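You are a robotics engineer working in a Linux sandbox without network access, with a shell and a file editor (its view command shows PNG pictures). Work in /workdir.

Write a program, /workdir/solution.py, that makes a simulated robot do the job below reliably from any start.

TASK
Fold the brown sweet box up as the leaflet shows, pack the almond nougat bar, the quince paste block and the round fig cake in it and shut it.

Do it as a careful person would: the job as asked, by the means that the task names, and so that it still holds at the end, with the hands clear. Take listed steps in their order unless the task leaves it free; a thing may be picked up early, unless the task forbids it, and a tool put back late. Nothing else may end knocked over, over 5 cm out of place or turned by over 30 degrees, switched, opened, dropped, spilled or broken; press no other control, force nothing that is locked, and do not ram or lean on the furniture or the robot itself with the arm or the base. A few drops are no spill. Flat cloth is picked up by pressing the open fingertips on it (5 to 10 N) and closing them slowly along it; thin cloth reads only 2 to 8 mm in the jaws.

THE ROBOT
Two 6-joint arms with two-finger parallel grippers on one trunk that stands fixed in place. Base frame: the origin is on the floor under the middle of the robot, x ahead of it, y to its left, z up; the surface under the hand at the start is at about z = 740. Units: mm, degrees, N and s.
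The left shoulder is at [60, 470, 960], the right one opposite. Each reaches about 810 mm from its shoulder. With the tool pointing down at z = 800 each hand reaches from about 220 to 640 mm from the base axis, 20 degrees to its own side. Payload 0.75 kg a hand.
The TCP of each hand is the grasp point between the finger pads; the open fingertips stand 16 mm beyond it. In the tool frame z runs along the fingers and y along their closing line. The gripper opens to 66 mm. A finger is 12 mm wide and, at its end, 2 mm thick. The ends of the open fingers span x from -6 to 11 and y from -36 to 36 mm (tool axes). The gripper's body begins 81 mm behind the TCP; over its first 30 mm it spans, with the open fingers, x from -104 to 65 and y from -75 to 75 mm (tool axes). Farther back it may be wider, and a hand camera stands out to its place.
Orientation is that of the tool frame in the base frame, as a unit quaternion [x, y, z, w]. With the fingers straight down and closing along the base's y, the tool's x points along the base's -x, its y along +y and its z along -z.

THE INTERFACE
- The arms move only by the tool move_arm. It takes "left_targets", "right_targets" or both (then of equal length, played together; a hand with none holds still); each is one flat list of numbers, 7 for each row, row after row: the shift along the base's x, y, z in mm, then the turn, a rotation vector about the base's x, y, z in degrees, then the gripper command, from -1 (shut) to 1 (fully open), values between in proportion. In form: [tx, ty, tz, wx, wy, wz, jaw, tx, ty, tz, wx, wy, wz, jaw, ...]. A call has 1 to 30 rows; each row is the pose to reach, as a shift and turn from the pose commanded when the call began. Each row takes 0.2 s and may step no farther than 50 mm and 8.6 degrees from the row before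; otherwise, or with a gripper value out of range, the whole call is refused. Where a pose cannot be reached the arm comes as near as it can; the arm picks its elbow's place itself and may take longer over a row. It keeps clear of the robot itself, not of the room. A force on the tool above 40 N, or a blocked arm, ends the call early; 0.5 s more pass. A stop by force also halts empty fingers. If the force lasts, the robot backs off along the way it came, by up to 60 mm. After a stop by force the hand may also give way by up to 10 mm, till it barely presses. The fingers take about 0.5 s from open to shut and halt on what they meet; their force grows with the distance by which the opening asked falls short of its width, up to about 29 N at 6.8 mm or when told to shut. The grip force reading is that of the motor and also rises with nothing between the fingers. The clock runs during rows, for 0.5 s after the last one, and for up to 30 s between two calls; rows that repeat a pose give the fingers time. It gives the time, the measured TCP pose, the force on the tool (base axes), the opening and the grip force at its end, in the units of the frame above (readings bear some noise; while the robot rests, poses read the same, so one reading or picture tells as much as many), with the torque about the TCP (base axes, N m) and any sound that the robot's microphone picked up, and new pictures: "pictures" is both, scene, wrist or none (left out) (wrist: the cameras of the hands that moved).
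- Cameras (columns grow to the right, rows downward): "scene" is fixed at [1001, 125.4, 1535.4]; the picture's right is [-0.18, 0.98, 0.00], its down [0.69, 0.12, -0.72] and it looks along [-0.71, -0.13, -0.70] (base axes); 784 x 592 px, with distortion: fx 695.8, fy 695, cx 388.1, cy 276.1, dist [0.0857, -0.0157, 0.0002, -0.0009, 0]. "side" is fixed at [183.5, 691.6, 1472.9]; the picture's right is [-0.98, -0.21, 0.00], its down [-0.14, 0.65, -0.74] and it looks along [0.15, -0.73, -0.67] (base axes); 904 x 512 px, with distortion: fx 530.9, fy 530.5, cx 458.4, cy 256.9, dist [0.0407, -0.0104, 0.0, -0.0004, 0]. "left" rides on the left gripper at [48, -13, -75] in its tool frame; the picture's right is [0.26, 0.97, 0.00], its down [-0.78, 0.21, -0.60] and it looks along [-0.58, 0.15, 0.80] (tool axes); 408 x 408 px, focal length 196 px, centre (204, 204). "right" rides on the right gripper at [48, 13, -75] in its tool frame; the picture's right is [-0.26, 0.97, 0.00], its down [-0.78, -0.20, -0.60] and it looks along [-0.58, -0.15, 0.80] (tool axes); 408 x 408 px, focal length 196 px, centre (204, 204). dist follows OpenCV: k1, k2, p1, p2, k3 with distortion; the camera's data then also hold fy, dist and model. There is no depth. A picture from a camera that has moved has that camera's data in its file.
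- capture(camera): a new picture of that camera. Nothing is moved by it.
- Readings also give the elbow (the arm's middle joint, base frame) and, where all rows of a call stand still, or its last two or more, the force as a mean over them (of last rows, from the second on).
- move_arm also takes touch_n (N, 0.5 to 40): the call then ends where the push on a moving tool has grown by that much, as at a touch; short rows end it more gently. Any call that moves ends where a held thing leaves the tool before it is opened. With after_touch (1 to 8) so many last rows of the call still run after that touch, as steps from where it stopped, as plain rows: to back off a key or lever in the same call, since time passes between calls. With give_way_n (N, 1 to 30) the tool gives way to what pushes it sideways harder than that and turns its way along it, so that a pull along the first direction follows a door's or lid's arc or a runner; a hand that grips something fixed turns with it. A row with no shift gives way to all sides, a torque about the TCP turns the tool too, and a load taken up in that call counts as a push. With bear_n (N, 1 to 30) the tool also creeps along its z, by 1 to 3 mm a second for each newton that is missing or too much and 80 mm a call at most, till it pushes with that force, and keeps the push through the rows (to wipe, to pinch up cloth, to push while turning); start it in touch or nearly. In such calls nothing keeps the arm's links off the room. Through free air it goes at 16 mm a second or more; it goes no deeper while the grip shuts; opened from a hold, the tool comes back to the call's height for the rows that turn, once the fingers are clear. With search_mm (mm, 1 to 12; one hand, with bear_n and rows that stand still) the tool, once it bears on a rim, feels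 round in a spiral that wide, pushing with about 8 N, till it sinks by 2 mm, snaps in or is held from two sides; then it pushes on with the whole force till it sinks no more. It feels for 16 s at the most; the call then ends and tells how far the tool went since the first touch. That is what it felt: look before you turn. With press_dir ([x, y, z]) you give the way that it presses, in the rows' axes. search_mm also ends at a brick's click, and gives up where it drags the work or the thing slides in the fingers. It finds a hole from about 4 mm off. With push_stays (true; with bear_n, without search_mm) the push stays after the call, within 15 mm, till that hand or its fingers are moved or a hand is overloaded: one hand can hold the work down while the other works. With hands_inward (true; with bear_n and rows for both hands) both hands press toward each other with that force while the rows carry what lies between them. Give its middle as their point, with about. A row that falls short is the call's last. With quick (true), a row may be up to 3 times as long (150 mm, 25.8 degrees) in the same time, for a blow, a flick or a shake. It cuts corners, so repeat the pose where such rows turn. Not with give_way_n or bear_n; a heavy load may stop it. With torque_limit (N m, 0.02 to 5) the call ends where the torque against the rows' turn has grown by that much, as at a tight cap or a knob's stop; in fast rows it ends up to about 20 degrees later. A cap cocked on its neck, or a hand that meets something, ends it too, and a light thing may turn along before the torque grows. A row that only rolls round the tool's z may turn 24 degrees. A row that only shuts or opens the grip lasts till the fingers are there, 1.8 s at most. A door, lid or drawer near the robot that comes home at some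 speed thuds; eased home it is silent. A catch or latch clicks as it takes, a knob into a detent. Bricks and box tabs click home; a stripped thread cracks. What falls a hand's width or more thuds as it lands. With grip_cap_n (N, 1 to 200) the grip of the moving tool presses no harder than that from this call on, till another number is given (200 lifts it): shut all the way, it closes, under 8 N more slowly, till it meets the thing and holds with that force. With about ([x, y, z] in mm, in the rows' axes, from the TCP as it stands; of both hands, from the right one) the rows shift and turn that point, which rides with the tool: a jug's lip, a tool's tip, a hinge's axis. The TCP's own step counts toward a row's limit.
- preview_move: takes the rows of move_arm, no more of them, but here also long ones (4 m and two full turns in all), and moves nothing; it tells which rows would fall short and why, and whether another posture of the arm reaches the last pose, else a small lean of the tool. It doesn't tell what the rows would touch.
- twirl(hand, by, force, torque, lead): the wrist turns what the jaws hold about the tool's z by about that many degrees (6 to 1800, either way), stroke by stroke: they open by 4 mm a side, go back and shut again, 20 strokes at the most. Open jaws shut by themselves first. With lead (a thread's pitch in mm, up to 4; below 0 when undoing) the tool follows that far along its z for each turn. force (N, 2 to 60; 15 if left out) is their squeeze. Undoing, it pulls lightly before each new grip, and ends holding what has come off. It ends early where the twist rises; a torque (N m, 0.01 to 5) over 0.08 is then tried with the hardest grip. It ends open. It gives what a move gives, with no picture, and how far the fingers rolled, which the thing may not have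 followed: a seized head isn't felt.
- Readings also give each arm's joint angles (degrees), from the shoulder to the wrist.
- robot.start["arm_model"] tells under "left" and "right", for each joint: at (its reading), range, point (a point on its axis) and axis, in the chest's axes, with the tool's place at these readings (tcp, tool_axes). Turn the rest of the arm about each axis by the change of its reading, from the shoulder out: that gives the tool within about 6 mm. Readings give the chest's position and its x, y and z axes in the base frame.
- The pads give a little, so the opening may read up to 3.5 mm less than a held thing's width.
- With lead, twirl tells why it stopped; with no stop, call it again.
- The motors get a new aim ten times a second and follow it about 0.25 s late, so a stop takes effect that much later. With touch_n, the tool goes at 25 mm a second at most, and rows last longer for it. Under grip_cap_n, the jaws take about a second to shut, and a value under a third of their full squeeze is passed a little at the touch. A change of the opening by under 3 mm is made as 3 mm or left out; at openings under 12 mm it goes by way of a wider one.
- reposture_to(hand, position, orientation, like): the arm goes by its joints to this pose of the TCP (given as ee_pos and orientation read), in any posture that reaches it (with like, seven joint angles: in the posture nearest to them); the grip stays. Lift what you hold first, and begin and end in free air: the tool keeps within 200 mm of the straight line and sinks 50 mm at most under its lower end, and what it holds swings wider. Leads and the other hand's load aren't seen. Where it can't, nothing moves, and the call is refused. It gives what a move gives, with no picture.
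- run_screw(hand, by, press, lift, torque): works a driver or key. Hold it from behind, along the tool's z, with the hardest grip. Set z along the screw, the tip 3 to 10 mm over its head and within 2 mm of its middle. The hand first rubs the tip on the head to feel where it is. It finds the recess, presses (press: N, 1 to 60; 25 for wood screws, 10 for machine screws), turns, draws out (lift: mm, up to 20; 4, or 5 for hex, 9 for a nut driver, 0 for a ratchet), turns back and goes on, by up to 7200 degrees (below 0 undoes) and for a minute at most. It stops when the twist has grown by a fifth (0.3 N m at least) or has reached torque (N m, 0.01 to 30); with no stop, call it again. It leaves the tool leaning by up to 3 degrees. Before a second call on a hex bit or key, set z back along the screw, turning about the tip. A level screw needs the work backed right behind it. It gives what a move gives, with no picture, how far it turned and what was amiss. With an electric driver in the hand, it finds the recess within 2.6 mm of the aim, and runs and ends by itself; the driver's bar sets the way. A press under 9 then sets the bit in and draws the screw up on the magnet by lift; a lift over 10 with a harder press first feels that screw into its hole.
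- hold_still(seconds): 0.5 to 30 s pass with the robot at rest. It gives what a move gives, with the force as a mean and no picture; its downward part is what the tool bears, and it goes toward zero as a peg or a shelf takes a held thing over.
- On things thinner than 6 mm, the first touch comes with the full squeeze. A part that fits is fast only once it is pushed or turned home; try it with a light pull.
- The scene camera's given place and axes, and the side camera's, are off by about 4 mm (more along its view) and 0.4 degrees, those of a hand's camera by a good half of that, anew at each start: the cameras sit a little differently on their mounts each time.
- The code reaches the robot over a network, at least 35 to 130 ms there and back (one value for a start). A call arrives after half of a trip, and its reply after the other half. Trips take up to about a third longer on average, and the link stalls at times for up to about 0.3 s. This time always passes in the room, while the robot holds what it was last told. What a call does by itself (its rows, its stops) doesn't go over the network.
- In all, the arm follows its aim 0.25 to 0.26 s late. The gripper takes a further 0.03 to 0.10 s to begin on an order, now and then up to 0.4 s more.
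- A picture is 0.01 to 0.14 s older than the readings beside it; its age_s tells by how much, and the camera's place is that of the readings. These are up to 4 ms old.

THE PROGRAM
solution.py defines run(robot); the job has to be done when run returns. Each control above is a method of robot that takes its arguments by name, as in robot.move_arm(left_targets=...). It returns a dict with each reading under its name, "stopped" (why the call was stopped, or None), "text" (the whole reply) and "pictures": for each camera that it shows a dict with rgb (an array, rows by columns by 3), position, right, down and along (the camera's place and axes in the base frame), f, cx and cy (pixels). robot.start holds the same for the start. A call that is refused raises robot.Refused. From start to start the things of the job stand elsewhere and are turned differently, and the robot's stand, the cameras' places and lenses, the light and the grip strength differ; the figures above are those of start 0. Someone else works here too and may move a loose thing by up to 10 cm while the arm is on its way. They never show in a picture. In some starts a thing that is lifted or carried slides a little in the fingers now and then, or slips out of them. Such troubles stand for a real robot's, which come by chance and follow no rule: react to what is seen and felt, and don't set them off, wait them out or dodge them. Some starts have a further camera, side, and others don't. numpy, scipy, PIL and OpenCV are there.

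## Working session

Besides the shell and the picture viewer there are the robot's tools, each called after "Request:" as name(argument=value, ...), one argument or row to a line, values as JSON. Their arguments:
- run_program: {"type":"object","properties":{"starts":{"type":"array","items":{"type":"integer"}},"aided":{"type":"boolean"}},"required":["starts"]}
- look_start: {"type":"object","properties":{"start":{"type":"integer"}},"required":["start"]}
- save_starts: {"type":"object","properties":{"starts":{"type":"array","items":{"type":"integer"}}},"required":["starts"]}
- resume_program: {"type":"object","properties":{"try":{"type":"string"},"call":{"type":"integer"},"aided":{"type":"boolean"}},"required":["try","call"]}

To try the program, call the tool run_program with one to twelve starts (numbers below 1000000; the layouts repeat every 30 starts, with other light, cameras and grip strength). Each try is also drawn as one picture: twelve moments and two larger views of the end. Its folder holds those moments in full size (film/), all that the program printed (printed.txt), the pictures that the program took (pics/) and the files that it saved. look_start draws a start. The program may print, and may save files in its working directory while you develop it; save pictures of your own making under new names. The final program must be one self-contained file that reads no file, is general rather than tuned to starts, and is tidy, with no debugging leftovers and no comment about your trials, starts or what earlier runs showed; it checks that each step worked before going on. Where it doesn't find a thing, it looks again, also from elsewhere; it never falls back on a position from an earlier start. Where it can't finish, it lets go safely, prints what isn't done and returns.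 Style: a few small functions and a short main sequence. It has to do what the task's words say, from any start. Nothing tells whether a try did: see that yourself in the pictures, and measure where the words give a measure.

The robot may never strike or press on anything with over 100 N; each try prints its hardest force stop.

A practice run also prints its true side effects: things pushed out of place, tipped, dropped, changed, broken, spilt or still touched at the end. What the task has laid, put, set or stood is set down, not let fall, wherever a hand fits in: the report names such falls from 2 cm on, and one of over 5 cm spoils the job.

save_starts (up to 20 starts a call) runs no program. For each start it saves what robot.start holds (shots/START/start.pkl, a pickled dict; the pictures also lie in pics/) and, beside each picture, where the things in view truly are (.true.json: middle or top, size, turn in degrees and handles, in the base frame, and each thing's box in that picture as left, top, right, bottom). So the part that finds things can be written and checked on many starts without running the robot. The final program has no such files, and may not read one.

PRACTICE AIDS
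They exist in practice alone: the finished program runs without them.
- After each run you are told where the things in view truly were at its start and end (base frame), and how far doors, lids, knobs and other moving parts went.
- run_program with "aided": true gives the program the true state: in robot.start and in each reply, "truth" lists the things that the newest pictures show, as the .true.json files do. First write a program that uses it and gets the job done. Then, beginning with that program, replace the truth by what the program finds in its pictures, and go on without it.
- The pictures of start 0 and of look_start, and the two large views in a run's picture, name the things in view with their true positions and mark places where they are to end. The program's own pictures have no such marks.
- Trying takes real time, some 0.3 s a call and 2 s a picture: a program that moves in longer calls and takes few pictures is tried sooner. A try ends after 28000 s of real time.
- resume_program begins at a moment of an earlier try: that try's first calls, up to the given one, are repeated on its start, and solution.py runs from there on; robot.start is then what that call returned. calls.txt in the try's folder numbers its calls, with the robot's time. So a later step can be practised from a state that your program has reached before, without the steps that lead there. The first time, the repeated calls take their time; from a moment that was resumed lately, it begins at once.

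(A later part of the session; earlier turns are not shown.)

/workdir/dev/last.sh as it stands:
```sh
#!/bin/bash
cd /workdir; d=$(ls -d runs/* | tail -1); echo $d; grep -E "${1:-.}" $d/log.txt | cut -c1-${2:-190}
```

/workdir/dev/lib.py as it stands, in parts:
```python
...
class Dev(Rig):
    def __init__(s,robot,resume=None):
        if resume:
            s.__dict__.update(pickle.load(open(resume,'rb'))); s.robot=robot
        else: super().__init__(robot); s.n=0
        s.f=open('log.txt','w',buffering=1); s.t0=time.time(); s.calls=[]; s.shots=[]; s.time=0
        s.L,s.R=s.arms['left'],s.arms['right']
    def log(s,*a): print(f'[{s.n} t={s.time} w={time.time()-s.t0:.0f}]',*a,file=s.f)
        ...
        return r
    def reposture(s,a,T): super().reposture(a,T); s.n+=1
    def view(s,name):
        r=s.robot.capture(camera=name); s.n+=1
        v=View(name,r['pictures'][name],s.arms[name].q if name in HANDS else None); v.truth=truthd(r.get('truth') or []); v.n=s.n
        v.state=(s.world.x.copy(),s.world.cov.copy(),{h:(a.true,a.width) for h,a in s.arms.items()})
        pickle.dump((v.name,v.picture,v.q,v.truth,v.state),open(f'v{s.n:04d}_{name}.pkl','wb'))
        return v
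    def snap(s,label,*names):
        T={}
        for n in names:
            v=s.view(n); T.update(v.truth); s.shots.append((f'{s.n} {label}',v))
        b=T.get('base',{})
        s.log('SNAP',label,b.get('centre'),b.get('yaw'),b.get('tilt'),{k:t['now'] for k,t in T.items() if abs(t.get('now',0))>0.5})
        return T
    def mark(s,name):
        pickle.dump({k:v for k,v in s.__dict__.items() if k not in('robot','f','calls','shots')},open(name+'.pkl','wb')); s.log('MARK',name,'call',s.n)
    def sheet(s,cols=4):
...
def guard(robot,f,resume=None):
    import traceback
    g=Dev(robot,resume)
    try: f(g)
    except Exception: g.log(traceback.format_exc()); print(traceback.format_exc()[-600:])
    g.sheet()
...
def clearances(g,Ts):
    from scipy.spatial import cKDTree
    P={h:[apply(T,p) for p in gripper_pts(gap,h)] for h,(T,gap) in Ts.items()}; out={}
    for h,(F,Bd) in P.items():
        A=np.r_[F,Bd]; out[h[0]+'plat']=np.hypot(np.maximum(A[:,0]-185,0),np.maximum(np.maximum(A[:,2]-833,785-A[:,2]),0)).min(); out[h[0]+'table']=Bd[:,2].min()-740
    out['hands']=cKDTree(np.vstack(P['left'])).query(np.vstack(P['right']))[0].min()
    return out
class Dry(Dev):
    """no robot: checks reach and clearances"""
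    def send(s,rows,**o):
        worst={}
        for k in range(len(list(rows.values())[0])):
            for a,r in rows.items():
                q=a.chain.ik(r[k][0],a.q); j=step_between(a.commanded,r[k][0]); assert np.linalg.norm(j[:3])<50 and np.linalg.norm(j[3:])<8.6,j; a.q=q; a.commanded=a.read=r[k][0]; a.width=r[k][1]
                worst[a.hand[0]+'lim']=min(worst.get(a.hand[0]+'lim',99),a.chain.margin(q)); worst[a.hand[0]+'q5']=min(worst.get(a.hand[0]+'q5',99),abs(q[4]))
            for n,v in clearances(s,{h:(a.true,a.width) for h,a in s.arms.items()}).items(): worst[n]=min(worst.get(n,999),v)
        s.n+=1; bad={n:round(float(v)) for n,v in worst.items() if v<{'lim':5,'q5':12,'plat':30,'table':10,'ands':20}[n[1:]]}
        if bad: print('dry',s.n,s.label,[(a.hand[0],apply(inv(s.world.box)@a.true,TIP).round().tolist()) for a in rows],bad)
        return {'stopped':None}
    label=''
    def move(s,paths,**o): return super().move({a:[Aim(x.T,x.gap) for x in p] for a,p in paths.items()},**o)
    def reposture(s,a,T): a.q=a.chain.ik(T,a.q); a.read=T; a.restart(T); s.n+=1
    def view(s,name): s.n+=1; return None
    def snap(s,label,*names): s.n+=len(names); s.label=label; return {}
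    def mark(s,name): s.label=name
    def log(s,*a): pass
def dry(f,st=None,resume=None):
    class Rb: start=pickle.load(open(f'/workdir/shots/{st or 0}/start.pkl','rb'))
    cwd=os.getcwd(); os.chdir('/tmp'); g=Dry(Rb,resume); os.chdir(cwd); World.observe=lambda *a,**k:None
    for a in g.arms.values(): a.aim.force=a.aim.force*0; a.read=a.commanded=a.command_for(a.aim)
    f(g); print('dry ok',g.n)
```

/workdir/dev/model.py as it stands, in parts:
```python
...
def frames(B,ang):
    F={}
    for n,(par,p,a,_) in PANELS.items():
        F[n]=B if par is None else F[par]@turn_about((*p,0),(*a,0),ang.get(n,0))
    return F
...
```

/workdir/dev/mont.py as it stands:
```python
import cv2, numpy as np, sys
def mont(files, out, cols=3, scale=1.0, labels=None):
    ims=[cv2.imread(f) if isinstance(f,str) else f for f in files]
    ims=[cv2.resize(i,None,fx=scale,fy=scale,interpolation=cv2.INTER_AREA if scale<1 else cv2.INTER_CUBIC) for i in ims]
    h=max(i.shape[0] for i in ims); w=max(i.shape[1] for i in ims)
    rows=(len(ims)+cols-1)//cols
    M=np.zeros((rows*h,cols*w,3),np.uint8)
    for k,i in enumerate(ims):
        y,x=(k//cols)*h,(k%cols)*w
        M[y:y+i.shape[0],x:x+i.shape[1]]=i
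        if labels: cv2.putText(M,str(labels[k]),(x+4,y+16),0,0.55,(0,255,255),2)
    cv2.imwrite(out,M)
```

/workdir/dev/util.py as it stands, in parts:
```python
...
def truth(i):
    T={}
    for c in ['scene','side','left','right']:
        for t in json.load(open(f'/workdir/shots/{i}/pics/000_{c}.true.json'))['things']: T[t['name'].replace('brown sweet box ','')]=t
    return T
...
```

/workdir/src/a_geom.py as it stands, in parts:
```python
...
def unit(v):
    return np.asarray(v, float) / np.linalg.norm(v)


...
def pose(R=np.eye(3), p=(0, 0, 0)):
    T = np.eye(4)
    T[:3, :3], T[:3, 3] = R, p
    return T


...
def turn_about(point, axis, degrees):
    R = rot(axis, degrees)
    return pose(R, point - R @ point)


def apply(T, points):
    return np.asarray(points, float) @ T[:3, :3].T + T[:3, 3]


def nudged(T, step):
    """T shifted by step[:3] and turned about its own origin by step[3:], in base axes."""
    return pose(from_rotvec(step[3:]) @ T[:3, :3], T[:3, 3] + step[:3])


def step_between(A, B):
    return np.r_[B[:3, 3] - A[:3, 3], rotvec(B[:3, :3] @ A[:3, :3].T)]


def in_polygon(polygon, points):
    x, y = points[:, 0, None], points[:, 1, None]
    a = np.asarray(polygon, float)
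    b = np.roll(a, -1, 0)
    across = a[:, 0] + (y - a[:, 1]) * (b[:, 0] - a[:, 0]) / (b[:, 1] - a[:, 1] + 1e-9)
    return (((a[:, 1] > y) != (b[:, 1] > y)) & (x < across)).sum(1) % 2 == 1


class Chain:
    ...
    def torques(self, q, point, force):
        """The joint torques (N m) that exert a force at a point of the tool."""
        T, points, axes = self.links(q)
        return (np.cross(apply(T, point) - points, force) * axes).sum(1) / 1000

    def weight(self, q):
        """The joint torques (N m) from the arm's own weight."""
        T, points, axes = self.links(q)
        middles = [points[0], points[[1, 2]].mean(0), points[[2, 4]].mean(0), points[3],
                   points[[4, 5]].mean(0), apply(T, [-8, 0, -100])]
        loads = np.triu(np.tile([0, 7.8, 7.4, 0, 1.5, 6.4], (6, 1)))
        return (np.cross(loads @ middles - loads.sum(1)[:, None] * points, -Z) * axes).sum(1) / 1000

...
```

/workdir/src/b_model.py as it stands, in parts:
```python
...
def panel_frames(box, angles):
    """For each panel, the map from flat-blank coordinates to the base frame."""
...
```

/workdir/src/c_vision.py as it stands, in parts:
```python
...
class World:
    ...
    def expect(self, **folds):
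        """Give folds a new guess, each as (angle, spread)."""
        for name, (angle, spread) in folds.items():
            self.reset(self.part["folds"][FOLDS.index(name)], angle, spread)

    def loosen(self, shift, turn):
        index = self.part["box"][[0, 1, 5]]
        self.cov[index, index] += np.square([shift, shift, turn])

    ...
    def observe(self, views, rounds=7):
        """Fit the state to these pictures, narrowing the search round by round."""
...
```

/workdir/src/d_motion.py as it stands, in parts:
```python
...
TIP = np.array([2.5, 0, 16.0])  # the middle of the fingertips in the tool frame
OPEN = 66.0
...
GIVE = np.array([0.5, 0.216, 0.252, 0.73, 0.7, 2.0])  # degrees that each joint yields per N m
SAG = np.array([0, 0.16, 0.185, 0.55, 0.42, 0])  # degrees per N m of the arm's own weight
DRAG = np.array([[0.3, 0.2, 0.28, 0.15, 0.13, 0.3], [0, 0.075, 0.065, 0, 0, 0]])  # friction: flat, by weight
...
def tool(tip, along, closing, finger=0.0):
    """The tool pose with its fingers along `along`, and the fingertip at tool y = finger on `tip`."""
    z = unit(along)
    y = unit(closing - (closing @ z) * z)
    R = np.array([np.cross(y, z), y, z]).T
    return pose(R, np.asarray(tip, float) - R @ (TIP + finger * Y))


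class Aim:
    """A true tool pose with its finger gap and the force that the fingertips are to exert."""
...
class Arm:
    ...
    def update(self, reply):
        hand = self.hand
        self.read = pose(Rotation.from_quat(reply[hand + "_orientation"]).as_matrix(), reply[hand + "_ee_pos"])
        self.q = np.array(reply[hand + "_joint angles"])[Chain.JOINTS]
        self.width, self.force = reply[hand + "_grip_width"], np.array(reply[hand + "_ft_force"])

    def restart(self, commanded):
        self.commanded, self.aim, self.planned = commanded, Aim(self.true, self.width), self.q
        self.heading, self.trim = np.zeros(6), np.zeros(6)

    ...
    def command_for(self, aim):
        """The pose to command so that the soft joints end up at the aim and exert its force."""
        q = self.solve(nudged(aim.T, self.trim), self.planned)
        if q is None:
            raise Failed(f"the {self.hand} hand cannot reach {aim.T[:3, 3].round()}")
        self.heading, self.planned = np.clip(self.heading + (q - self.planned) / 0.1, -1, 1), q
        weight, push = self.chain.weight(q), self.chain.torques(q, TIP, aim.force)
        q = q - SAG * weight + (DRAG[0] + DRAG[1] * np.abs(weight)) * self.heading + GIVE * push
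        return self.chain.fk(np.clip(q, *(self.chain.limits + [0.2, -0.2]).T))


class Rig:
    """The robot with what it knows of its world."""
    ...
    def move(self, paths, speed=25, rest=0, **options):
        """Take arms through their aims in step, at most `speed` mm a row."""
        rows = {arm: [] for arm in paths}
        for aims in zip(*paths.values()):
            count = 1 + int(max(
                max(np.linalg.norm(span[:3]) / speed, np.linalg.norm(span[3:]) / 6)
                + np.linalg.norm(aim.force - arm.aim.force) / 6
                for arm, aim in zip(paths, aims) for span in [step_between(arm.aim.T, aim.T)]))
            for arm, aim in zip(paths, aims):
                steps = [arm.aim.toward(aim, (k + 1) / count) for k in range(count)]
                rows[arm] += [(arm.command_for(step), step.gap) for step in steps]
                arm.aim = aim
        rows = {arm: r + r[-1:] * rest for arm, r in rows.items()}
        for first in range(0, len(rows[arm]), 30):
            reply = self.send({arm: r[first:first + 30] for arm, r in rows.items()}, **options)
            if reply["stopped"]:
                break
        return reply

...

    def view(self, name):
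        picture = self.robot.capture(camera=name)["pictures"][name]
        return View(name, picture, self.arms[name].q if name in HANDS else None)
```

View /workdir/m1.png

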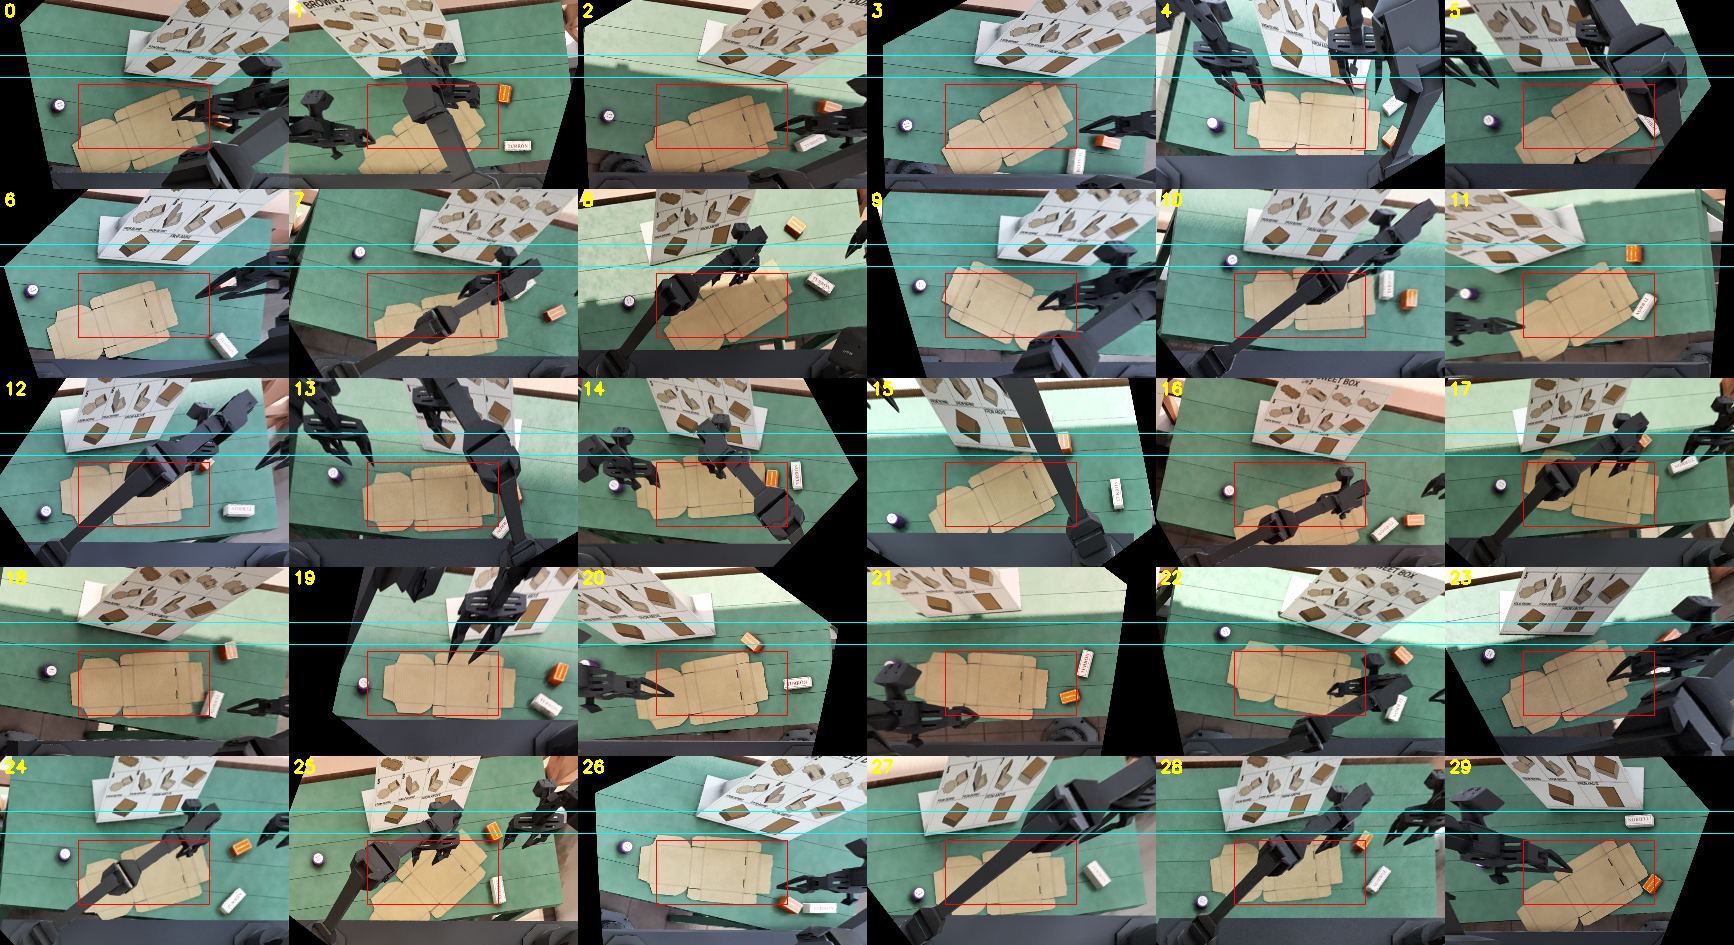

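```bash
cd /workdir
cat > src/e_fold.py <<'E'
# ------------------------------------------------------------------ folding
# Steps are planned in the box frame with X away from the robot; for a blank that lies the other
# way round they are mirrored and the hands swap their parts.

SET = 0.62  # the share of a bend that a crease keeps


def facing(along, closing):
    return tool(0 * X, along, np.asarray(closing, float))[:3, :3]


def tilted(toward, degrees):
    """The turn that leans an upright tool's wrist toward a level direction."""
    return rot(np.cross(Z, toward), degrees)


class Job:
    """The rig, with the hand at the front wall and the hand at the lid."""

    def __init__(self, rig):
        self.rig, self.world = rig, rig.world
        self.sense = 1 if self.world.box[0, 0] > 0 else -1
        self.lidder, self.fronter = (rig.arms[hand] for hand in HANDS[::self.sense])

    def name(self, kind, side):
        return kind + ("R" if side * self.sense > 0 else "L")

    def aim(self, point, R, gap, force=(0, 0, 0), on=TIP, box=None):
        """The aim that puts the tool's point `on` at a point of the box."""
        frame = (self.world.box if box is None else box) @ np.diag([self.sense, 1, 1, 1])
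        T = frame @ pose(R, np.asarray(point, float) - R @ on) @ np.diag([1, self.sense, 1, 1])
        return Aim(T, gap, frame[:3, :3] @ np.asarray(force, float))

    def travel(self, goals, height=85):
        """Go up, across and down to the goals."""
        def raised(aim):
            return Aim(pose(p=max(TABLE + height - apply(aim.T, TIP)[2], 0) * Z) @ aim.T, aim.gap)

        return self.rig.move({arm: [raised(arm.aim), raised(aim), aim] for arm, aim in goals.items()})

    def look(self, *arms, shift=2.0):
        self.world.loosen(shift, shift / 3)
        self.world.observe([self.rig.view(name) for name in self.rig.fixed + [arm.hand for arm in arms]])

    def resting(self, arm, x, y, z=1.5, force=0.0, box=None):
        """The aim of an arm that leans its open fingertips on the card."""
        back = unit([-0.3, 1 if arm is self.lidder else -1, 0])
        R = tilted(back, 42) @ facing(-Z, np.cross(Z, back))
        return self.aim([x, y, z], R, 50, -force * Z, TIP - 6.5 * X, box)

    def hold(self, arm, x, y, force=25):
        self.travel({arm: self.resting(arm, x, y, 12)})
        self.rig.move({arm: [self.resting(arm, x, y), self.resting(arm, x, y, force=force)]}, speed=6)

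    def slide(self, x, y, yaw, spots):
        """Drag the blank to a place, with the hands pressing on it at these spots."""
        start, end = self.world["box"].copy(), np.array([x, self.sense * y, 90 + self.sense * (yaw - 90)])
        step = np.zeros(6)
        step[[0, 1, 5]] = end - start[[0, 1, 5]]
        step[5] = (step[5] + 180) % 360 - 180
        boxes = [nudged(self.world.box, step * share) for share in np.linspace(0, 1, 5)]
        self.travel({arm: self.resting(arm, *spot, 12) for arm, spot in spots.items()})
        self.rig.move({arm: [self.resting(arm, *spot)] + [self.resting(arm, *spot, force=7, box=box) for box in boxes]
                       + [self.resting(arm, *spot, z, box=boxes[-1]) for z in (1.5, 12)]
                       for arm, spot in spots.items()}, speed=10)
        self.world.x[self.world.part["box"]] += step
        self.look(*spots, shift=10)

    def swing(self, arm, crease, out, width, beside, turn, arc, lean=16):
        """Raise a flat panel by its edge and swing it through `arc`: pairs of angle and radius.

        One corner of the fingertip lifts the edge a little by friction. The hand then rolls about
        that corner, so that the other one gets below the edge, and takes the panel on the pad.
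        """
        upright, hinge = facing(-Z, turn * out), np.cross(out, Z)
        corner = TIP + turn * OPEN / 2 * Y - 6 * np.sign(upright[:, 0] @ beside) * X

        def at(angle, radius, push, lift, lean=7, roll=-2, yaw=8, above=0):
            R = rot(np.cross(beside, out), yaw) @ tilted(out, lean) @ tilted(beside, roll) @ upright
            panel = rot(hinge, angle)
            return self.aim(crease + panel @ (radius * out - CARD / 2 * Z) + above * Z, R, OPEN,
                            panel @ (lift * Z - push * out), corner)

        self.travel({arm: at(0, width + 6, 0, 0, above=12)})
        self.rig.move({arm: [at(0, width + 6, 0, 0), at(0, width + 6, 0, -5), at(0, width, 0, -8),
                             at(0, width, 7, -9), at(7, width, 7, 1.5), at(7, width, 7, 1.5, roll=25),
                             at(7, width, 6, 1.5, lean, 25, -10)]}, speed=4)
        self.rig.move({arm: [at(angle, radius, max(6 - angle / 8, 0), 3.5, lean, 22, 0) for angle, radius in arc]},
                      speed=8)
        return lambda angle, radius, above=0: at(angle, radius, 0, 0, lean, 22, 0, above)

    def crease(self, arm, fold, crease, out, width, beside, turn, bend):
        """Bend a flat panel well past upright and hold it there, so that it springs back to upright."""
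        angles = np.linspace(18, bend, 10)
        radii = np.interp(angles, [7, 90], [width, width - 11])
        at = self.swing(arm, np.array(crease, float), out, width, beside, turn, zip(angles, radii))
        self.rig.wait(3)
        self.rig.move({arm: [at(angle, width - 9) for angle in np.linspace(bend - 15, 70, 5)]}, speed=12)
        self.world.expect(**{fold: (SET * (bend - 14), 6)})

    def side_wall(self, side):
        self.hold(self.lidder, -30 * side, 25)
        self.look(self.lidder)
        self.crease(self.fronter, self.name("side", side), [91.5 * side, -45, 0], side * X, 53, -Y, -side, 145)
        self.look(self.fronter)

    def ear(self, arm, side, end):
        """Push an ear round its crease with the shut fingers, well past square."""
        wall = self.world.angles[self.name("side", side)]
        frame = turn_about(91.5 * side * X, -side * Y, wall)
        R = tilted(unit([-0.5, end, 0]), 20) @ facing(-Z, end * X)

        def at(angle, clear):
            ear = frame @ turn_about(93 * end * Y, end * X, angle)
            return self.aim(apply(ear, [side * 124, end * 130, -clear]), R, 0)

        self.travel({arm: at(-5, 20)})
        self.rig.move({arm: [at(angle, 9) for angle in range(0, 166, 15)]}, speed=12)
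        self.rig.wait(3)
        self.rig.move({arm: [at(angle, 14) for angle in range(150, 89, -20)]}, speed=15)
        self.world.expect(**{self.name("earF" if end < 0 else "earB", side): (95, 8)})


E
python3 - <<'E'
p='/workdir/src/d_motion.py'; s=open(p).read()
s=s.replace("    def view(self, name):","""    def wait(self, seconds):
        reply = self.robot.hold_still(seconds=seconds)
        for arm in self.arms.values():
            arm.update(reply)

    def view(self, name):""")
s=s.replace("step_between(arm.aim.T, aim.T)]","step_between(arm.aim.T @ pose(p=TIP), aim.T @ pose(p=TIP))]")
open(p,'w').write(s)
p='/workdir/dev/lib.py'; s=open(p).read()
s=s.replace("    def reposture(s,a,T): super()","    def wait(s,t): super().wait(t); s.n+=1; s.onwait()\n    def onwait(s): pass\n    def reposture(s,a,T): super()")
s=s.replace("    label=''\n","    label=''\n    def wait(s,t): s.n+=1\n",1)
s=s.replace("        pickle.dump((v.name","        s.seen.update(v.truth); s.last[name]=v\n        pickle.dump((v.name").replace("s.shots=[];","s.shots=[]; s.seen={}; s.last={};").replace("'calls','shots')","'calls','shots','seen','last','onwait')")
s=s.replace("for n,v in clearances(s,","""for h,a in s.arms.items():
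                for key,d in touches(s.world.frames,a.true,a.width,h).items(): tt[h[0]+key]=min(tt.get(h[0]+key,99),round(d))
            for n,v in clearances(s,""").replace("        worst={}\n","        worst={}; tt={}\n")
s=s.replace("        if bad: print","        bad.update({k:v for k,v in tt.items() if k[1]=='B' or s.verbose})\n        if bad: print").replace("    label=''\n","    label=''; verbose=False\n",1)
s+='''
def _grid(poly):
    P=np.array(poly); G=np.array(np.meshgrid(np.linspace(P[:,0].min()+.1,P[:,0].max()-.1,int(np.ptp(P[:,0])/5)+2),np.linspace(P[:,1].min()+.1,P[:,1].max()-.1,int(np.ptp(P[:,1])/5)+2))).reshape(2,-1).T
    G=G[in_polygon(poly,G)]; return np.c_[G,0*G[:,0]]
GRID={n:_grid(p[3]) for n,p in PANELS.items()}
def gripper_dist(P,gap,hand):
    x,y,z=P.T; k=np.clip(17-z,0,59)/59; ya=np.abs(y)-gap/2
    out=lambda *d:np.where(np.max(d,0)>0,np.linalg.norm(np.maximum(d,0),axis=0),np.max(d,0))
    fin=out(np.maximum(-4-28*k-x,x-8-19*k)*.92,np.maximum(-ya,(ya-2-27*k)*.9),np.maximum(z-17,-76-z))
    bx=lambda a,b,c:out(np.maximum(a[0]-x,x-a[1]),np.maximum(b[0]-y,y-b[1]),np.maximum(c[0]-z,z-c[1]))
    s=13 if hand=='right' else -13
    return fin,np.min([bx((-36,22),(-76,76),(-103,-76)),bx((-110,-55),(-22,22),(-135,-88)),bx((40,60),(s-10,s+10),(-92,-70)),bx((-35,30),(-35,35),(-230,-103))],0)
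def touches(frames,T,gap,hand):
    o={}
    for n in NAMES:
        f,b=gripper_dist(apply(inv(T)@frames[n],GRID[n]),gap,hand)
        if f.min()<3: o['f:'+n]=f.min()-1.5
        if b.min()<7: o['B:'+n]=b.min()-1.5
    return o
LOC={'back':(0,123),'lid':(0,241),'flap':(0,354.6),'inner':(0,-182.6),'base':(0,0),'front':(0,-123),'top':(0,-153),'sideL':(-118,0),'sideR':(118,0),'wingL':(-107.8,244.7),'wingR':(107.8,244.7),'earBL':(-118,122.5),'earBR':(118,122.5),'earFL':(-118,-122.5),'earFR':(118,-122.5)}
def box_from_truth(T):
    ang={k:t['now'] for k,t in T.items() if 'now' in t and k in FOLDS}; F=panel_frames(np.eye(4),ang)
    def known(k): return k=='base' or (k in ang and known(PANELS[k][0]))
    K=[k for k in LOC if k in T and known(k)]
    if len(K)<2: return None
    a=np.array([complex(*apply(F[k],[*LOC[k],0])[:2]) for k in K]); b=np.array([complex(*T[k]['centre'][:2]) for k in K])
    r=((b-b.mean())*np.conj(a-a.mean())).sum(); r/=abs(r); o=b.mean()-r*a.mean()
    return np.array([o.real,o.imag,np.degrees(np.angle(r))])
_look=Job.look
def _devlook(s,*a,**k):
    g=s.rig; g.seen={}; r=_look(s,*a,**k); T=g.seen
    if isinstance(g,Dry): return r
    b=box_from_truth(T) if T else None; e=s.world['box'][[0,1,5]]
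    g.log('LOOK box',e,'err',None if b is None else (e-b+180)%360-180,' '.join(f"{k}={v:.0f}/{T[k]['now'] if k in T else '?'}" for k,v in s.world.angles.items() if abs(v)>1 or abs(T.get(k,{}).get('now',0))>1))
    return r
Job.look=_devlook
'''
open(p,'w').write(s)
E
cat > solution.py <<'E'
import sys; sys.path.insert(0,'/workdir/dev')
from lib import *
def main(g):
    j=Job(g); F,H=j.fronter,j.lidder
    g.onwait=lambda:g.snap('held','scene')
    j.slide(365,-110,0,{F:(20,-180),H:(40,240)}); g.mark('p1')
    j.side_wall(1); g.mark('far')
    j.slide(425,-110,0,{F:(20,-180),H:(40,240)}); g.mark('p2')
    j.side_wall(-1); g.mark('near')
    for s in(1,-1): j.ear(F,s,-1)
    j.look(F); g.mark('earsF')
    j.hold(F,0,-40)
    for s in(1,-1): j.ear(H,s,1)
    j.look(H); g.mark('earsB'); g.snap('end','scene','side')
def run(robot): guard(robot,main,'/workdir/runs/012_start19/cal.pkl')
if __name__=='__main__': dry(main,19,'/workdir/runs/012_start19/cal.pkl')
E
python3 solution.py
```

```text
dry 27 p1 [('l', [-27.0, 12.0, 28.0])] {'lq5': 10}
dry 28 p1 [('l', [-26.0, 12.0, 18.0])] {'lq5': 10}Traceback (most recent call last):
  File "/workdir/solution.py", line 16, in <module>
    if __name__=='__main__': dry(main,19,'/workdir/runs/012_start19/cal.pkl')
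                             ~~~^^^^^^^^^^^^^^^^^^^^^^^^^^^^^^^^^^^^^^^^^^^^^
  File "/workdir/dev/lib.py", line 139, in dry
    f(g); print('dry ok',g.n)
    ~^^^
  File "/workdir/solution.py", line 7, in main
    j.side_wall(1); g.mark('far')
    ~~~~~~~~~~~^^^
  File "/workdir/src/e_fold.py", line 104, in side_wall
    self.crease(self.fronter, self.name("side", side), [91.5 * side, -45, 0], side * X, 53, -Y, -side, 145)
    ~~~~~~~~~~~^^^^^^^^^^^^^^^^^^^^^^^^^^^^^^^^^^^^^^^^^^^^^^^^^^^^^^^^^^^^^^^^^^^^^^^^^^^^^^^^^^^^^^^^^^^^
  File "/workdir/src/e_fold.py", line 96, in crease
    at = self.swing(arm, np.array(crease, float), out, width, beside, turn, zip(angles, radii))
  File "/workdir/src/e_fold.py", line 84, in swing
    self.travel({arm: at(0, width + 6, 0, 0, above=12)})
    ~~~~~~~~~~~^^^^^^^^^^^^^^^^^^^^^^^^^^^^^^^^^^^^^^^^^
  File "/workdir/src/e_fold.py", line 39, in travel
    return self.rig.move({arm: [raised(arm.aim), raised(aim), aim] for arm, aim in goals.items()})
           ~~~~~~~~~~~~~^^^^^^^^^^^^^^^^^^^^^^^^^^^^^^^^^^^^^^^^^^^^^^^^^^^^^^^^^^^^^^^^^^^^^^^^^^
  File "/workdir/dev/lib.py", line 129, in move
    def move(s,paths,**o): return super().move({a:[Aim(x.T,x.gap) for x in p] for a,p in paths.items()},**o)
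                                  ~~~~~~~~~~~~^^^^^^^^^^^^^^^^^^^^^^^^^^^^^^^^^^^^^^^^^^^^^^^^^^^^^^^^^^^^^^
  File "/workdir/src/d_motion.py", line 92, in move
    rows[arm] += [(arm.command_for(step), step.gap) for step in steps]
                   ~~~~~~~~~~~~~~~^^^^^^
  File "/workdir/src/d_motion.py", line 66, in command_for
    raise Failed(f"the {self.hand} hand cannot reach {aim.T[:3, 3].round()}")
lib.Failed: the right hand cannot reach [ 425. -242.  837.]
```

```bash
cd /workdir; python3 - <<'E'
p='/workdir/src/e_fold.py'; s=open(p).read()
a=s.index("        back = unit([-0.3"); b=s.index("    def hold(")
s=s[:a]+'''        box = self.world.box if box is None else box
        back = apply(inv(box), arm.chain.points[0]) * [self.sense, 1, 0] - [x, y, 0]
        tilt = np.degrees(np.arcsin(np.clip((np.linalg.norm(back) - 565) / 216, 0.45, 0.75)))
        R = tilted(back, tilt) @ facing(-Z, np.cross(back, Z))
        return self.aim([x, y, z], R, 50, -force * Z, TIP + 5.5 * X, box)

'''+s[b:]
open(p,'w').write(s)
E
python3 solution.py
```

```text
dry 21  [('r', [26.0, -180.0, 16.0]), ('l', [44.0, 232.0, 20.0])] {'rq5': 1}
dry 22  [('r', [-9.0, -86.0, 24.0]), ('l', [-7.0, 321.0, 29.0])] {'rq5': 0, 'lq5': 10}
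dry 32 p1 [('r', [120.0, -52.0, 20.0])] {'rq5': 6}
dry 34 p1 [('r', [29.0, -45.0, 46.0])] {'hands': 8}
dry 36 p1 [('r', [83.0, -49.0, 56.0])] {'hands': 19}
dry 40 far [('r', [25.0, -176.0, 16.0]), ('l', [47.0, 237.0, 18.0])] {'rq5': 1, 'lq5': 12}Traceback (most recent call last):
  File "/workdir/solution.py", line 16, in <module>
    if __name__=='__main__': dry(main,19,'/workdir/runs/012_start19/cal.pkl')
                             ~~~^^^^^^^^^^^^^^^^^^^^^^^^^^^^^^^^^^^^^^^^^^^^^
  File "/workdir/dev/lib.py", line 139, in dry
    f(g); print('dry ok',g.n)
    ~^^^
  File "/workdir/solution.py", line 8, in main
    j.slide(425,-110,0,{F:(20,-180),H:(40,240)}); g.mark('p2')
    ~~~~~~~^^^^^^^^^^^^^^^^^^^^^^^^^^^^^^^^^^^^^
  File "/workdir/src/e_fold.py", line 65, in slide
    self.rig.move({arm: [self.resting(arm, *spot)] + [self.resting(arm, *spot, force=7, box=box) for box in boxes]
    ~~~~~~~~~~~~~^^^^^^^^^^^^^^^^^^^^^^^^^^^^^^^^^^^^^^^^^^^^^^^^^^^^^^^^^^^^^^^^^^^^^^^^^^^^^^^^^^^^^^^^^^^^^^^^^
                   + [self.resting(arm, *spot, z, box=boxes[-1]) for z in (1.5, 12)]
                   ^^^^^^^^^^^^^^^^^^^^^^^^^^^^^^^^^^^^^^^^^^^^^^^^^^^^^^^^^^^^^^^^^
                   for arm, spot in spots.items()}, speed=10)
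                   ^^^^^^^^^^^^^^^^^^^^^^^^^^^^^^^^^^^^^^^^^^
  File "/workdir/dev/lib.py", line 129, in move
    def move(s,paths,**o): return super().move({a:[Aim(x.T,x.gap) for x in p] for a,p in paths.items()},**o)
                                  ~~~~~~~~~~~~^^^^^^^^^^^^^^^^^^^^^^^^^^^^^^^^^^^^^^^^^^^^^^^^^^^^^^^^^^^^^^
  File "/workdir/src/d_motion.py", line 92, in move
    rows[arm] += [(arm.command_for(step), step.gap) for step in steps]
                   ~~~~~~~~~~~~~~~^^^^^^
  File "/workdir/src/d_motion.py", line 66, in command_for
    raise Failed(f"the {self.hand} hand cannot reach {aim.T[:3, 3].round()}")
lib.Failed: the right hand cannot reach [ 422. -290.  761.]
```

```bash
cd /workdir; python3 - <<'E'
p='/workdir/src/e_fold.py'; s=open(p).read()
s=s.replace("np.degrees(np.arcsin(np.clip((np.linalg.norm(back) - 565) / 216, 0.45, 0.75)))","np.interp(np.linalg.norm(back), [420, 580, 670, 730], [6, 27, 32, 46])")
s=s.replace("self.hold(self.lidder, -30 * side, 25)","self.hold(self.lidder, -40 * side, 45)")
open(p,'w').write(s)
E
python3 solution.py
```

```text
dry 53 p2 [('r', [-17.0, -47.0, 39.0])] {'rq5': 7}
dry 60 near [('r', [84.0, -53.0, 44.0])] {'hands': 3}
dry 62 near [('r', [67.0, -106.0, 54.0])] {'hands': 8}
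dry 70 earsF [('r', [4.0, -33.0, 17.0])] {'hands': 2}
dry 71 earsF [('r', [5.0, -33.0, 7.0])] {'hands': 2}
dry 72 earsF [('l', [124.0, 128.0, 37.0])] {'llim': 4, 'hands': 3}Traceback (most recent call last):
  File "/workdir/solution.py", line 16, in <module>
    if __name__=='__main__': dry(main,19,'/workdir/runs/012_start19/cal.pkl')
                             ~~~^^^^^^^^^^^^^^^^^^^^^^^^^^^^^^^^^^^^^^^^^^^^^
  File "/workdir/dev/lib.py", line 139, in dry
    f(g); print('dry ok',g.n)
    ~^^^
  File "/workdir/solution.py", line 13, in main
    for s in(1,-1): j.ear(H,s,1)
                    ~~~~~^^^^^^^
  File "/workdir/src/e_fold.py", line 120, in ear
    self.rig.move({arm: [at(angle, 9) for angle in range(0, 166, 15)]}, speed=12)
    ~~~~~~~~~~~~~^^^^^^^^^^^^^^^^^^^^^^^^^^^^^^^^^^^^^^^^^^^^^^^^^^^^^^^^^^^^^^^^
  File "/workdir/dev/lib.py", line 129, in move
    def move(s,paths,**o): return super().move({a:[Aim(x.T,x.gap) for x in p] for a,p in paths.items()},**o)
                                  ~~~~~~~~~~~~^^^^^^^^^^^^^^^^^^^^^^^^^^^^^^^^^^^^^^^^^^^^^^^^^^^^^^^^^^^^^^
  File "/workdir/src/d_motion.py", line 92, in move
    rows[arm] += [(arm.command_for(step), step.gap) for step in steps]
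                   ~~~~~~~~~~~~~~~^^^^^^
  File "/workdir/src/d_motion.py", line 66, in command_for
    raise Failed(f"the {self.hand} hand cannot reach {aim.T[:3, 3].round()}")
lib.Failed: the left hand cannot reach [493. -42. 793.]
```

```bash
cd /workdir; python3 - <<'E'
p='/workdir/src/e_fold.py'; s=open(p).read()
a=s.index("    def resting("); b=s.index("    def hold(")
s=s[:a]+'''    def easy(self, arm, x, y, box=None):
        """The tool's turn with which an arm reaches a spot of the box at ease."""
        box = self.world.box if box is None else box
        back = apply(inv(box), arm.chain.points[0]) * [self.sense, 1, 0] - [x, y, 0]
        tilt = np.interp(np.linalg.norm(back), [420, 580, 670, 730], [6, 27, 32, 46])
        return tilted(back, tilt) @ facing(-Z, np.cross(back, Z))

    def resting(self, arm, x, y, z=1.5, force=0.0, box=None):
        """The aim of an arm that leans its open fingertips on the card."""
        return self.aim([x, y, z], self.easy(arm, x, y, box), 50, -force * Z, TIP + 5.5 * X, box)

'''+s[b:]
s=s.replace("R = tilted(unit([-0.5, end, 0]), 20) @ facing(-Z, end * X)","R = self.easy(arm, 90 * side, 80 * end)")
open(p,'w').write(s)
s=open('solution.py').read()
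s=s.replace("    for s in(1,-1): j.ear(F","    j.hold(H,0,125,15)\n    for s in(1,-1): j.ear(F").replace("j.hold(F,0,-40)","j.hold(F,0,-140,15)")
open('solution.py','w').write(s)
E
python3 solution.py
```

```text
dry 53 p2 [('r', [-17.0, -47.0, 39.0])] {'rq5': 7}
dry 78 earsF [('l', [-120.0, 125.0, 33.0])] {'lplat': 29}
dry ok 86
```

Request:
resume_program(
  try="012_start19",
  call=20,
  aided=true,
)

```text
start 19: the program ran to its end; ended at 164 s after 72 calls; force stops 0; side effects: sweet box front is still touched; sweet box inner is still touched; picture: runs/018_start19/film.png
truly, at the start (base frame, mm): brown sweet box middle [404.0, -196.0, 741.0], turned -3.0 degrees; almond nougat bar middle [308.0, -535.0, 750.0], turned -124.0 degrees; brown sweet box inside top [404.0, -194.0, 743.0], turned -3.0 degrees; quince paste block middle [447.0, -585.0, 751.0], turned -19.0 degrees; round fig cake middle [399.0, 275.0, 751.0], turned 48.0 degrees; brown sweet box left lid wing middle [307.0, 54.0, 741.0], turned to 0.0 degrees (shut 90.0, open 0.0); brown sweet box left back ear middle [292.0, -68.0, 741.0], turned to 0.0 degrees (shut 90.0, open 0.0); brown sweet box lid middle [415.0, 45.0, 741.0], turned to 0.0 degrees (shut 90.0, open 0.0); brown sweet box back wall middle [409.0, -72.0, 741.0], turned to -0.0 degrees (shut 90.0, open 0.0); brown sweet box left side middle [286.0, -190.0, 741.0], turned to 0.0 degrees (shut 90.0, open 0.0); brown sweet box lid flap middle [420.0, 159.0, 741.0], turned to 0.0 degrees (shut 90.0, open 0.0); brown sweet box right lid wing middle [523.0, 44.0, 741.0], turned to 0.0 degrees (shut 90.0, open 0.0); brown sweet box right back ear middle [527.0, -79.0, 741.0], turned to 0.0 degrees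 (shut 90.0, open 0.0); brown sweet box inner wall middle [395.0, -378.0, 741.0], turned to -0.0 degrees (shut 90.0, open 0.0); brown sweet box wall top middle [396.0, -349.0, 741.0], turned to -0.0 degrees (shut 90.0, open 0.0); brown sweet box front wall middle [398.0, -319.0, 741.0], turned to -0.0 degrees (shut 90.0, open 0.0)
truly, at the end (base frame, mm): brown sweet box middle [403.0, -103.0, 742.0], turned 0.0 degrees; almond nougat bar middle [308.0, -535.0, 750.0], turned -124.0 degrees; quince paste block middle [447.0, -585.0, 751.0], turned -19.0 degrees; round fig cake middle [400.0, 302.0, 751.0], turned 57.0 degrees; brown sweet box wall top middle [404.0, -256.0, 741.0], turned to -0.0 degrees (shut 90.0, open 0.0); brown sweet box front wall middle [404.0, -226.0, 741.0], turned to -0.0 degrees (shut 90.0, open 0.0); brown sweet box inner wall middle [404.0, -285.0, 741.0], turned to 0.0 degrees (shut 90.0, open 0.0); brown sweet box left back ear middle [284.0, 19.0, 742.0], turned to 0.1 degrees (shut 90.0, open 0.0); brown sweet box back wall middle [402.0, 20.0, 742.0], turned to -0.0 degrees (shut 90.0, open 0.0); brown sweet box right front ear middle [522.0, -224.0, 742.0], turned to 0.0 degrees (shut 90.0, open 0.0); brown sweet box left front ear middle [286.0, -226.0, 742.0], turned to 0.0 degrees (shut 90.0, open 0.0); brown sweet box left side middle [285.0, -104.0, 742.0], turned to 0.5 degrees (shut 90.0, open 0.0); brown sweet box left lid wing middle [293.0, 141.0, 742.0], turned to 0.0 degrees (shut 90.0, open 0.0); brown sweet box lid middle [401.0, 138.0, 741.0], turned to 0.0 degrees (shut 90.0, open 0.0); brown sweet box right side middle [521.0, -102.0, 742.0], turned to 0.3 degrees (shut 90.0, open 0.0); brown sweet box right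 back ear middle [520.0, 21.0, 742.0], turned to 0.0 degrees (shut 90.0, open 0.0)
truly, parts that move: brown sweet box left lid wing turns from 90 (shut) to 0 (open) degrees: 0 at the start, 0 to 0 on the way, 0 at the end; brown sweet box left back ear turns from 90 (shut) to 0 (open) degrees: 0 at the start, 0 to 0.1 on the way, 0.1 at the end; brown sweet box lid turns from 90 (shut) to 0 (open) degrees: 0 at the start, 0 to 0 on the way, 0 at the end; brown sweet box back wall turns from 90 (shut) to 0 (open) degrees: -0 at the start, -0 to -0 on the way, -0 at the end; brown sweet box left side turns from 90 (shut) to 0 (open) degrees: 0 at the start, 0 to 0.5 on the way, 0.5 at the end; brown sweet box lid flap turns from 90 (shut) to 0 (open) degrees: 0 at the start, 0 to 0.2 on the way, 0.2 at the end; brown sweet box right lid wing turns from 90 (shut) to 0 (open) degrees: 0 at the start, 0 to 0.1 on the way, 0.1 at the end; brown sweet box right back ear turns from 90 (shut) to 0 (open) degrees: 0 at the start, 0 to 0 on the way, 0 at the end
```

```bash
bash /workdir/dev/last.sh 'LOOK|SNAP|MARK|Error|Fail|reach|sound|stop' 250
```

```text
runs/018_start19
[26 t=40.6 w=15] LOOK box [ 390.  -143.4    0.9] err [ 3.8 -0.9  0.1] 
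[26 t=40.6 w=15] MARK p1 call 26
[31 t=47.6 w=24] LOOK box [ 390.4 -144.     0.9] err [ 3.9 -0.8  0.2] 
[36 t=62.7 w=50] SNAP held [384.0, -144.0, 741.0] 0.0 0 {}
[40 t=68.3 w=55] LOOK box [ 389.  -144.7    0.1] err [ 4.9 -0.4  0.2] sideR=59/0.3
[40 t=68.3 w=55] MARK far call 40
[46 t=78.3 w=71] LOOK box [ 414.  -111.6    0.8] err [ 4.9 -1.   0.3] sideR=59/?
[46 t=78.3 w=71] MARK p2 call 46
[51 t=84.8 w=79] LOOK box [ 413.9 -111.7    0.8] err [ 4.8 -1.1  0.3] sideR=59/0.3
[56 t=99.5 w=101] SNAP held [409.0, -111.0, 741.0] 1.0 0 {}
[60 t=105.0 w=106] LOOK box [ 413.7 -111.9    0.8] err [ 4.3 -1.   0.2] sideR=59/0.3 sideL=81/0.5
[60 t=105.0 w=106] MARK near call 60
[66 t=118.1 w=127] SNAP held [403.0, -103.0, 741.0] 0.0 0 {}
[71 t=129.7 w=143] SNAP held [403.0, -103.0, 741.0] 0.0 0 {}
[75 t=134.8 w=147] LOOK box [ 407.4 -103.9    0.6] err [ 4.5 -1.1  0.2] sideR=60/0.3 earFR=95/? sideL=81/0.5 earFL=95/0.0
[75 t=134.8 w=147] MARK earsF call 75
[81 t=146.2 w=169] SNAP held [403.0, -103.0, 742.0] 0.0 0 {}
[86 t=157.7 w=187] SNAP held [403.0, -103.0, 742.0] 0.0 0 {}
[90 t=162.9 w=192] LOOK box [ 407.2 -104.     0.6] err [ 4.3 -1.2  0.2] sideR=60/0.3 earFR=101/0.0 earBR=95/0.0 sideL=81/0.5 earFL=95/0.0 earBL=95/0.1
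[90 t=162.9 w=192] MARK earsB call 90
[92 t=162.9 w=195] SNAP end [403.0, -103.0, 742.0] 0.0 0 {}
```

```bash
cd /workdir; bash dev/last.sh '^\[(2[1-8]|3[2-7]|4[12]|5[2-4]) .*tip' 150
```

```text
runs/018_start19
[21 t=35.9 w=3]   r 16 tip [  24.5 -178.4   14.3] miss [-0.7  0.   1.8] w 50.9 F [0.9 0.5 2.2]  
[21 t=35.9 w=3]   l 16 tip [ 40.7 238.9  14.1] miss [-2.8  2.3 -0.4] w 49.8 F [-0.4 -0.2  1.2]  
[22 t=40.6 w=12]   r 20 tip [-13.5 -89.4  14.2] miss [-0.3  1.6  1.7] w 50.9 F [ 0.1  1.2 -2.4]  
[22 t=40.6 w=12]   l 20 tip [-13.2 324.   11.6] miss [-0.6  1.  -1.8] w 49.8 F [ 3.1 -1.8 -2.5]  
[27 t=45.6 w=18]   l 16 tip [-38.4  44.5  11.5] miss [-0.5  3.7 -3.3] w 49.8 F [-1.9  4.   1. ]  
[28 t=47.6 w=21]   l 7 tip [-36.6  41.4   4. ] miss [ 1.3  0.7 -0.2] w 49.8 F [-0.4  2.2 23.5]  
[32 t=52.7 w=30]   r 18 tip [117.6 -56.7  14.1] miss [-1.3 -1.3 -0.7] w 65.0 F [0.9 0.  0.9]  
[33 t=57.9 w=38]   r 23 tip [112.8 -46.8  12.1] miss [ 1.4 -2.1  0.5] w 66.1 F [ 6.2  1.5 -0.7]  
[34 t=62.7 w=45]   r 21 tip [ 20.3 -52.1  28.9] miss [-5.3 -1.5 -3.4] w 65.0 F [ 3.2  1.4 -1.6]  
[37 t=68.3 w=53]   r 6 tip [ 75.2 -49.4  47.6] miss [-0.4  1.2 -0.2] w 65.0 F [-4.4 -1.2  0.5]  
[41 t=74.4 w=61]   r 23 tip [  23.5 -178.4   12.1] miss [-1.5 -0.5 -0.5] w 50.9 F [1.4 0.1 0.9]  
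[41 t=74.4 w=61]   l 23 tip [ 43.7 235.7  13.3] miss [ 0.1 -0.6 -0.6] w 49.8 F [ 0.1 -0.5  1.1]  
[42 t=78.3 w=68]   r 16 tip [  60.8 -142.5   13.2] miss [0.1 0.6 0.6] w 50.9 F [-0.3 -0.3 -2.3]  
[42 t=78.3 w=68]   l 16 tip [ 82.2 272.1  14.3] miss [1.6 0.9 0.4] w 49.8 F [ 0.2 -1.9 -2.8]  
[52 t=89.4 w=84]   r 16 tip [-119.7  -57.5   14.4] miss [-0.8 -2.  -0.3] w 63.8 F [0.9 0.7 1.1]  
[53 t=94.6 w=90]   r 22 tip [-100.   -46.2   16.4] miss [11.4 -1.5  4.7] w 63.8 F [ 0.7  1.7 -0.8]  
[54 t=99.5 w=96]   r 21 tip [-22.5 -52.3  31.3] miss [ 3.1 -1.7 -1. ] w 63.8 F [-2.3 -0.4  1. ]  
```

```bash
cd /workdir
python3 - <<'E'
p='/workdir/src/d_motion.py'; s=open(p).read()
a=s.index("        self.heading, self.planned = np.clip"); b=s.index("        return self.chain.fk(np.clip")
s=s[:a]+'''        weight, push = self.chain.weight(q), self.chain.torques(q, TIP, aim.force)
        strained = q + 0.2 * GIVE * push
        self.heading = np.clip(self.heading + (strained - self.strained) / 0.1, -1, 1)
        self.planned, self.strained = q, strained
        q = q - SAG * weight + GIVE * push + (DRAG[0] + DRAG[1] * np.abs(weight - push)) * self.heading
'''+s[b:]
s=s.replace("self.commanded, self.aim, self.planned = commanded, Aim(self.true, self.width), self.q","self.commanded, self.aim = commanded, Aim(self.true, self.width)\n        self.planned = self.strained = self.q")
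open(p,'w').write(s)
p='/workdir/dev/lib.py'; s=open(p).read()
s=s.replace("s.robot=robot\n","s.robot=robot\n            for a in s.arms.values(): a.strained=getattr(a,'strained',a.planned)\n",1)
open(p,'w').write(s)
E
cat > solution.py <<'E'
import sys; sys.path.insert(0,'/workdir/dev')
from lib import *
def main(g):
    j=Job(g); F,H=j.fronter,j.lidder; g.world.expect(sideR=(0,.1))
    j.hold(H,0,20,30); h=H.aim
    for side in(1,-1):
      out=side*X; beside=-Y; turn=-side; upright=facing(-Z,turn*out)
      D=TIP+turn*33*Y+6*np.sign(upright[:,0]@beside)*X
      def at(dx,z,N,P,lean,roll,yaw):
        R=rot(np.cross(beside,out),yaw)@tilted(out,lean)@tilted(beside,roll)@upright
        return j.aim([side*(144.5+dx),-60,z-1.5],R,66,-N*out-P*Z,D)
      def mv(A,speed=4): g.move({F:A,H:[Aim(h.T,50,h.force-a.force*[1,1,0]*.6) for a in A]},speed=speed)
      def rep(t):
        T=g.view('right')
        if T is None: return ''
        p=apply(inv(g.world.box)@F.true,D); th=T.truth.get('sideR' if side>0 else 'sideL',{}).get('now',np.nan)
        return f'{t}: dx {p[0]*side-144.5:.1f} y {p[1]+60:.1f} z {p[2]+1.5:.1f} edge {53*np.sin(np.radians(th)):.1f} | '
      j.travel({F:at(8,12,0,0,7,0,10)})
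      for N,P,P2,lean,yaw in((14,4,4,7,10),(10,4,4,7,10),(12,5,0,7,10),(12,5,2,7,18),(12,5,2,12,4)):
        mv([at(8,10,0,0,lean,0,yaw),at(8,0,0,0,lean,0,yaw),at(7,0,0,3,lean,0,yaw),at(2,0,4,P,lean,0,yaw),at(2,0,N,P,lean,0,yaw)]); s=rep('push')
        mv([at(2,0,N,P2,lean,28,yaw)]); s+=rep('roll')
        mv([at(-1,0,N,P2,lean+6,28,-6)]); s+=rep('yaw')
        mv([at(-1,3,8,-2,lean+6,20,-6)]); s+=rep('lift')
        g.log('RES',side,(N,P,P2,lean,yaw),s,g.seen.get('base',{}).get('centre'))
        mv([at(8,6,0,0,lean+6,20,-6)],8)
def run(robot): guard(robot,main,'/workdir/runs/018_start19/p2.pkl')
if __name__=='__main__': dry(main,19,'/workdir/runs/018_start19/p2.pkl')
E
python3 solution.py | tail -3
```

```text
Traceback (most recent call last):
  File "/workdir/solution.py", line 27, in <module>
    if __name__=='__main__': dry(main,19,'/workdir/runs/018_start19/p2.pkl')
                             ~~~^^^^^^^^^^^^^^^^^^^^^^^^^^^^^^^^^^^^^^^^^^^^
  File "/workdir/dev/lib.py", line 140, in dry
    f(g); print('dry ok',g.n)
    ~^^^
  File "/workdir/solution.py", line 20, in main
    mv([at(8,10,0,0,lean,0,yaw),at(8,0,0,0,lean,0,yaw),at(7,0,0,3,lean,0,yaw),at(2,0,4,P,lean,0,yaw),at(2,0,N,P,lean,0,yaw)]); s=rep('push')
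    ~~^^^^^^^^^^^^^^^^^^^^^^^^^^^^^^^^^^^^^^^^^^^^^^^^^^^^^^^^^^^^^^^^^^^^^^^^^^^^^^^^^^^^^^^^^^^^^^^^^^^^^^^^^^^^^^^^^^^^^^^
  File "/workdir/solution.py", line 12, in mv
    def mv(A,speed=4): g.move({F:A,H:[Aim(h.T,50,h.force-a.force*[1,1,0]*.6) for a in A]},speed=speed)
                       ~~~~~~^^^^^^^^^^^^^^^^^^^^^^^^^^^^^^^^^^^^^^^^^^^^^^^^^^^^^^^^^^^^^^^^^^^^^^^^^
  File "/workdir/dev/lib.py", line 130, in move
    def move(s,paths,**o): return super().move({a:[Aim(x.T,x.gap) for x in p] for a,p in paths.items()},**o)
                                  ~~~~~~~~~~~~^^^^^^^^^^^^^^^^^^^^^^^^^^^^^^^^^^^^^^^^^^^^^^^^^^^^^^^^^^^^^^
  File "/workdir/src/d_motion.py", line 95, in move
    rows[arm] += [(arm.command_for(step), step.gap) for step in steps]
                   ~~~~~~~~~~~~~~~^^^^^^
  File "/workdir/src/d_motion.py", line 67, in command_for
    raise Failed(f"the {self.hand} hand cannot reach {aim.T[:3, 3].round()}")
lib.Failed: the right hand cannot reach [ 538. -164.  772.]
```

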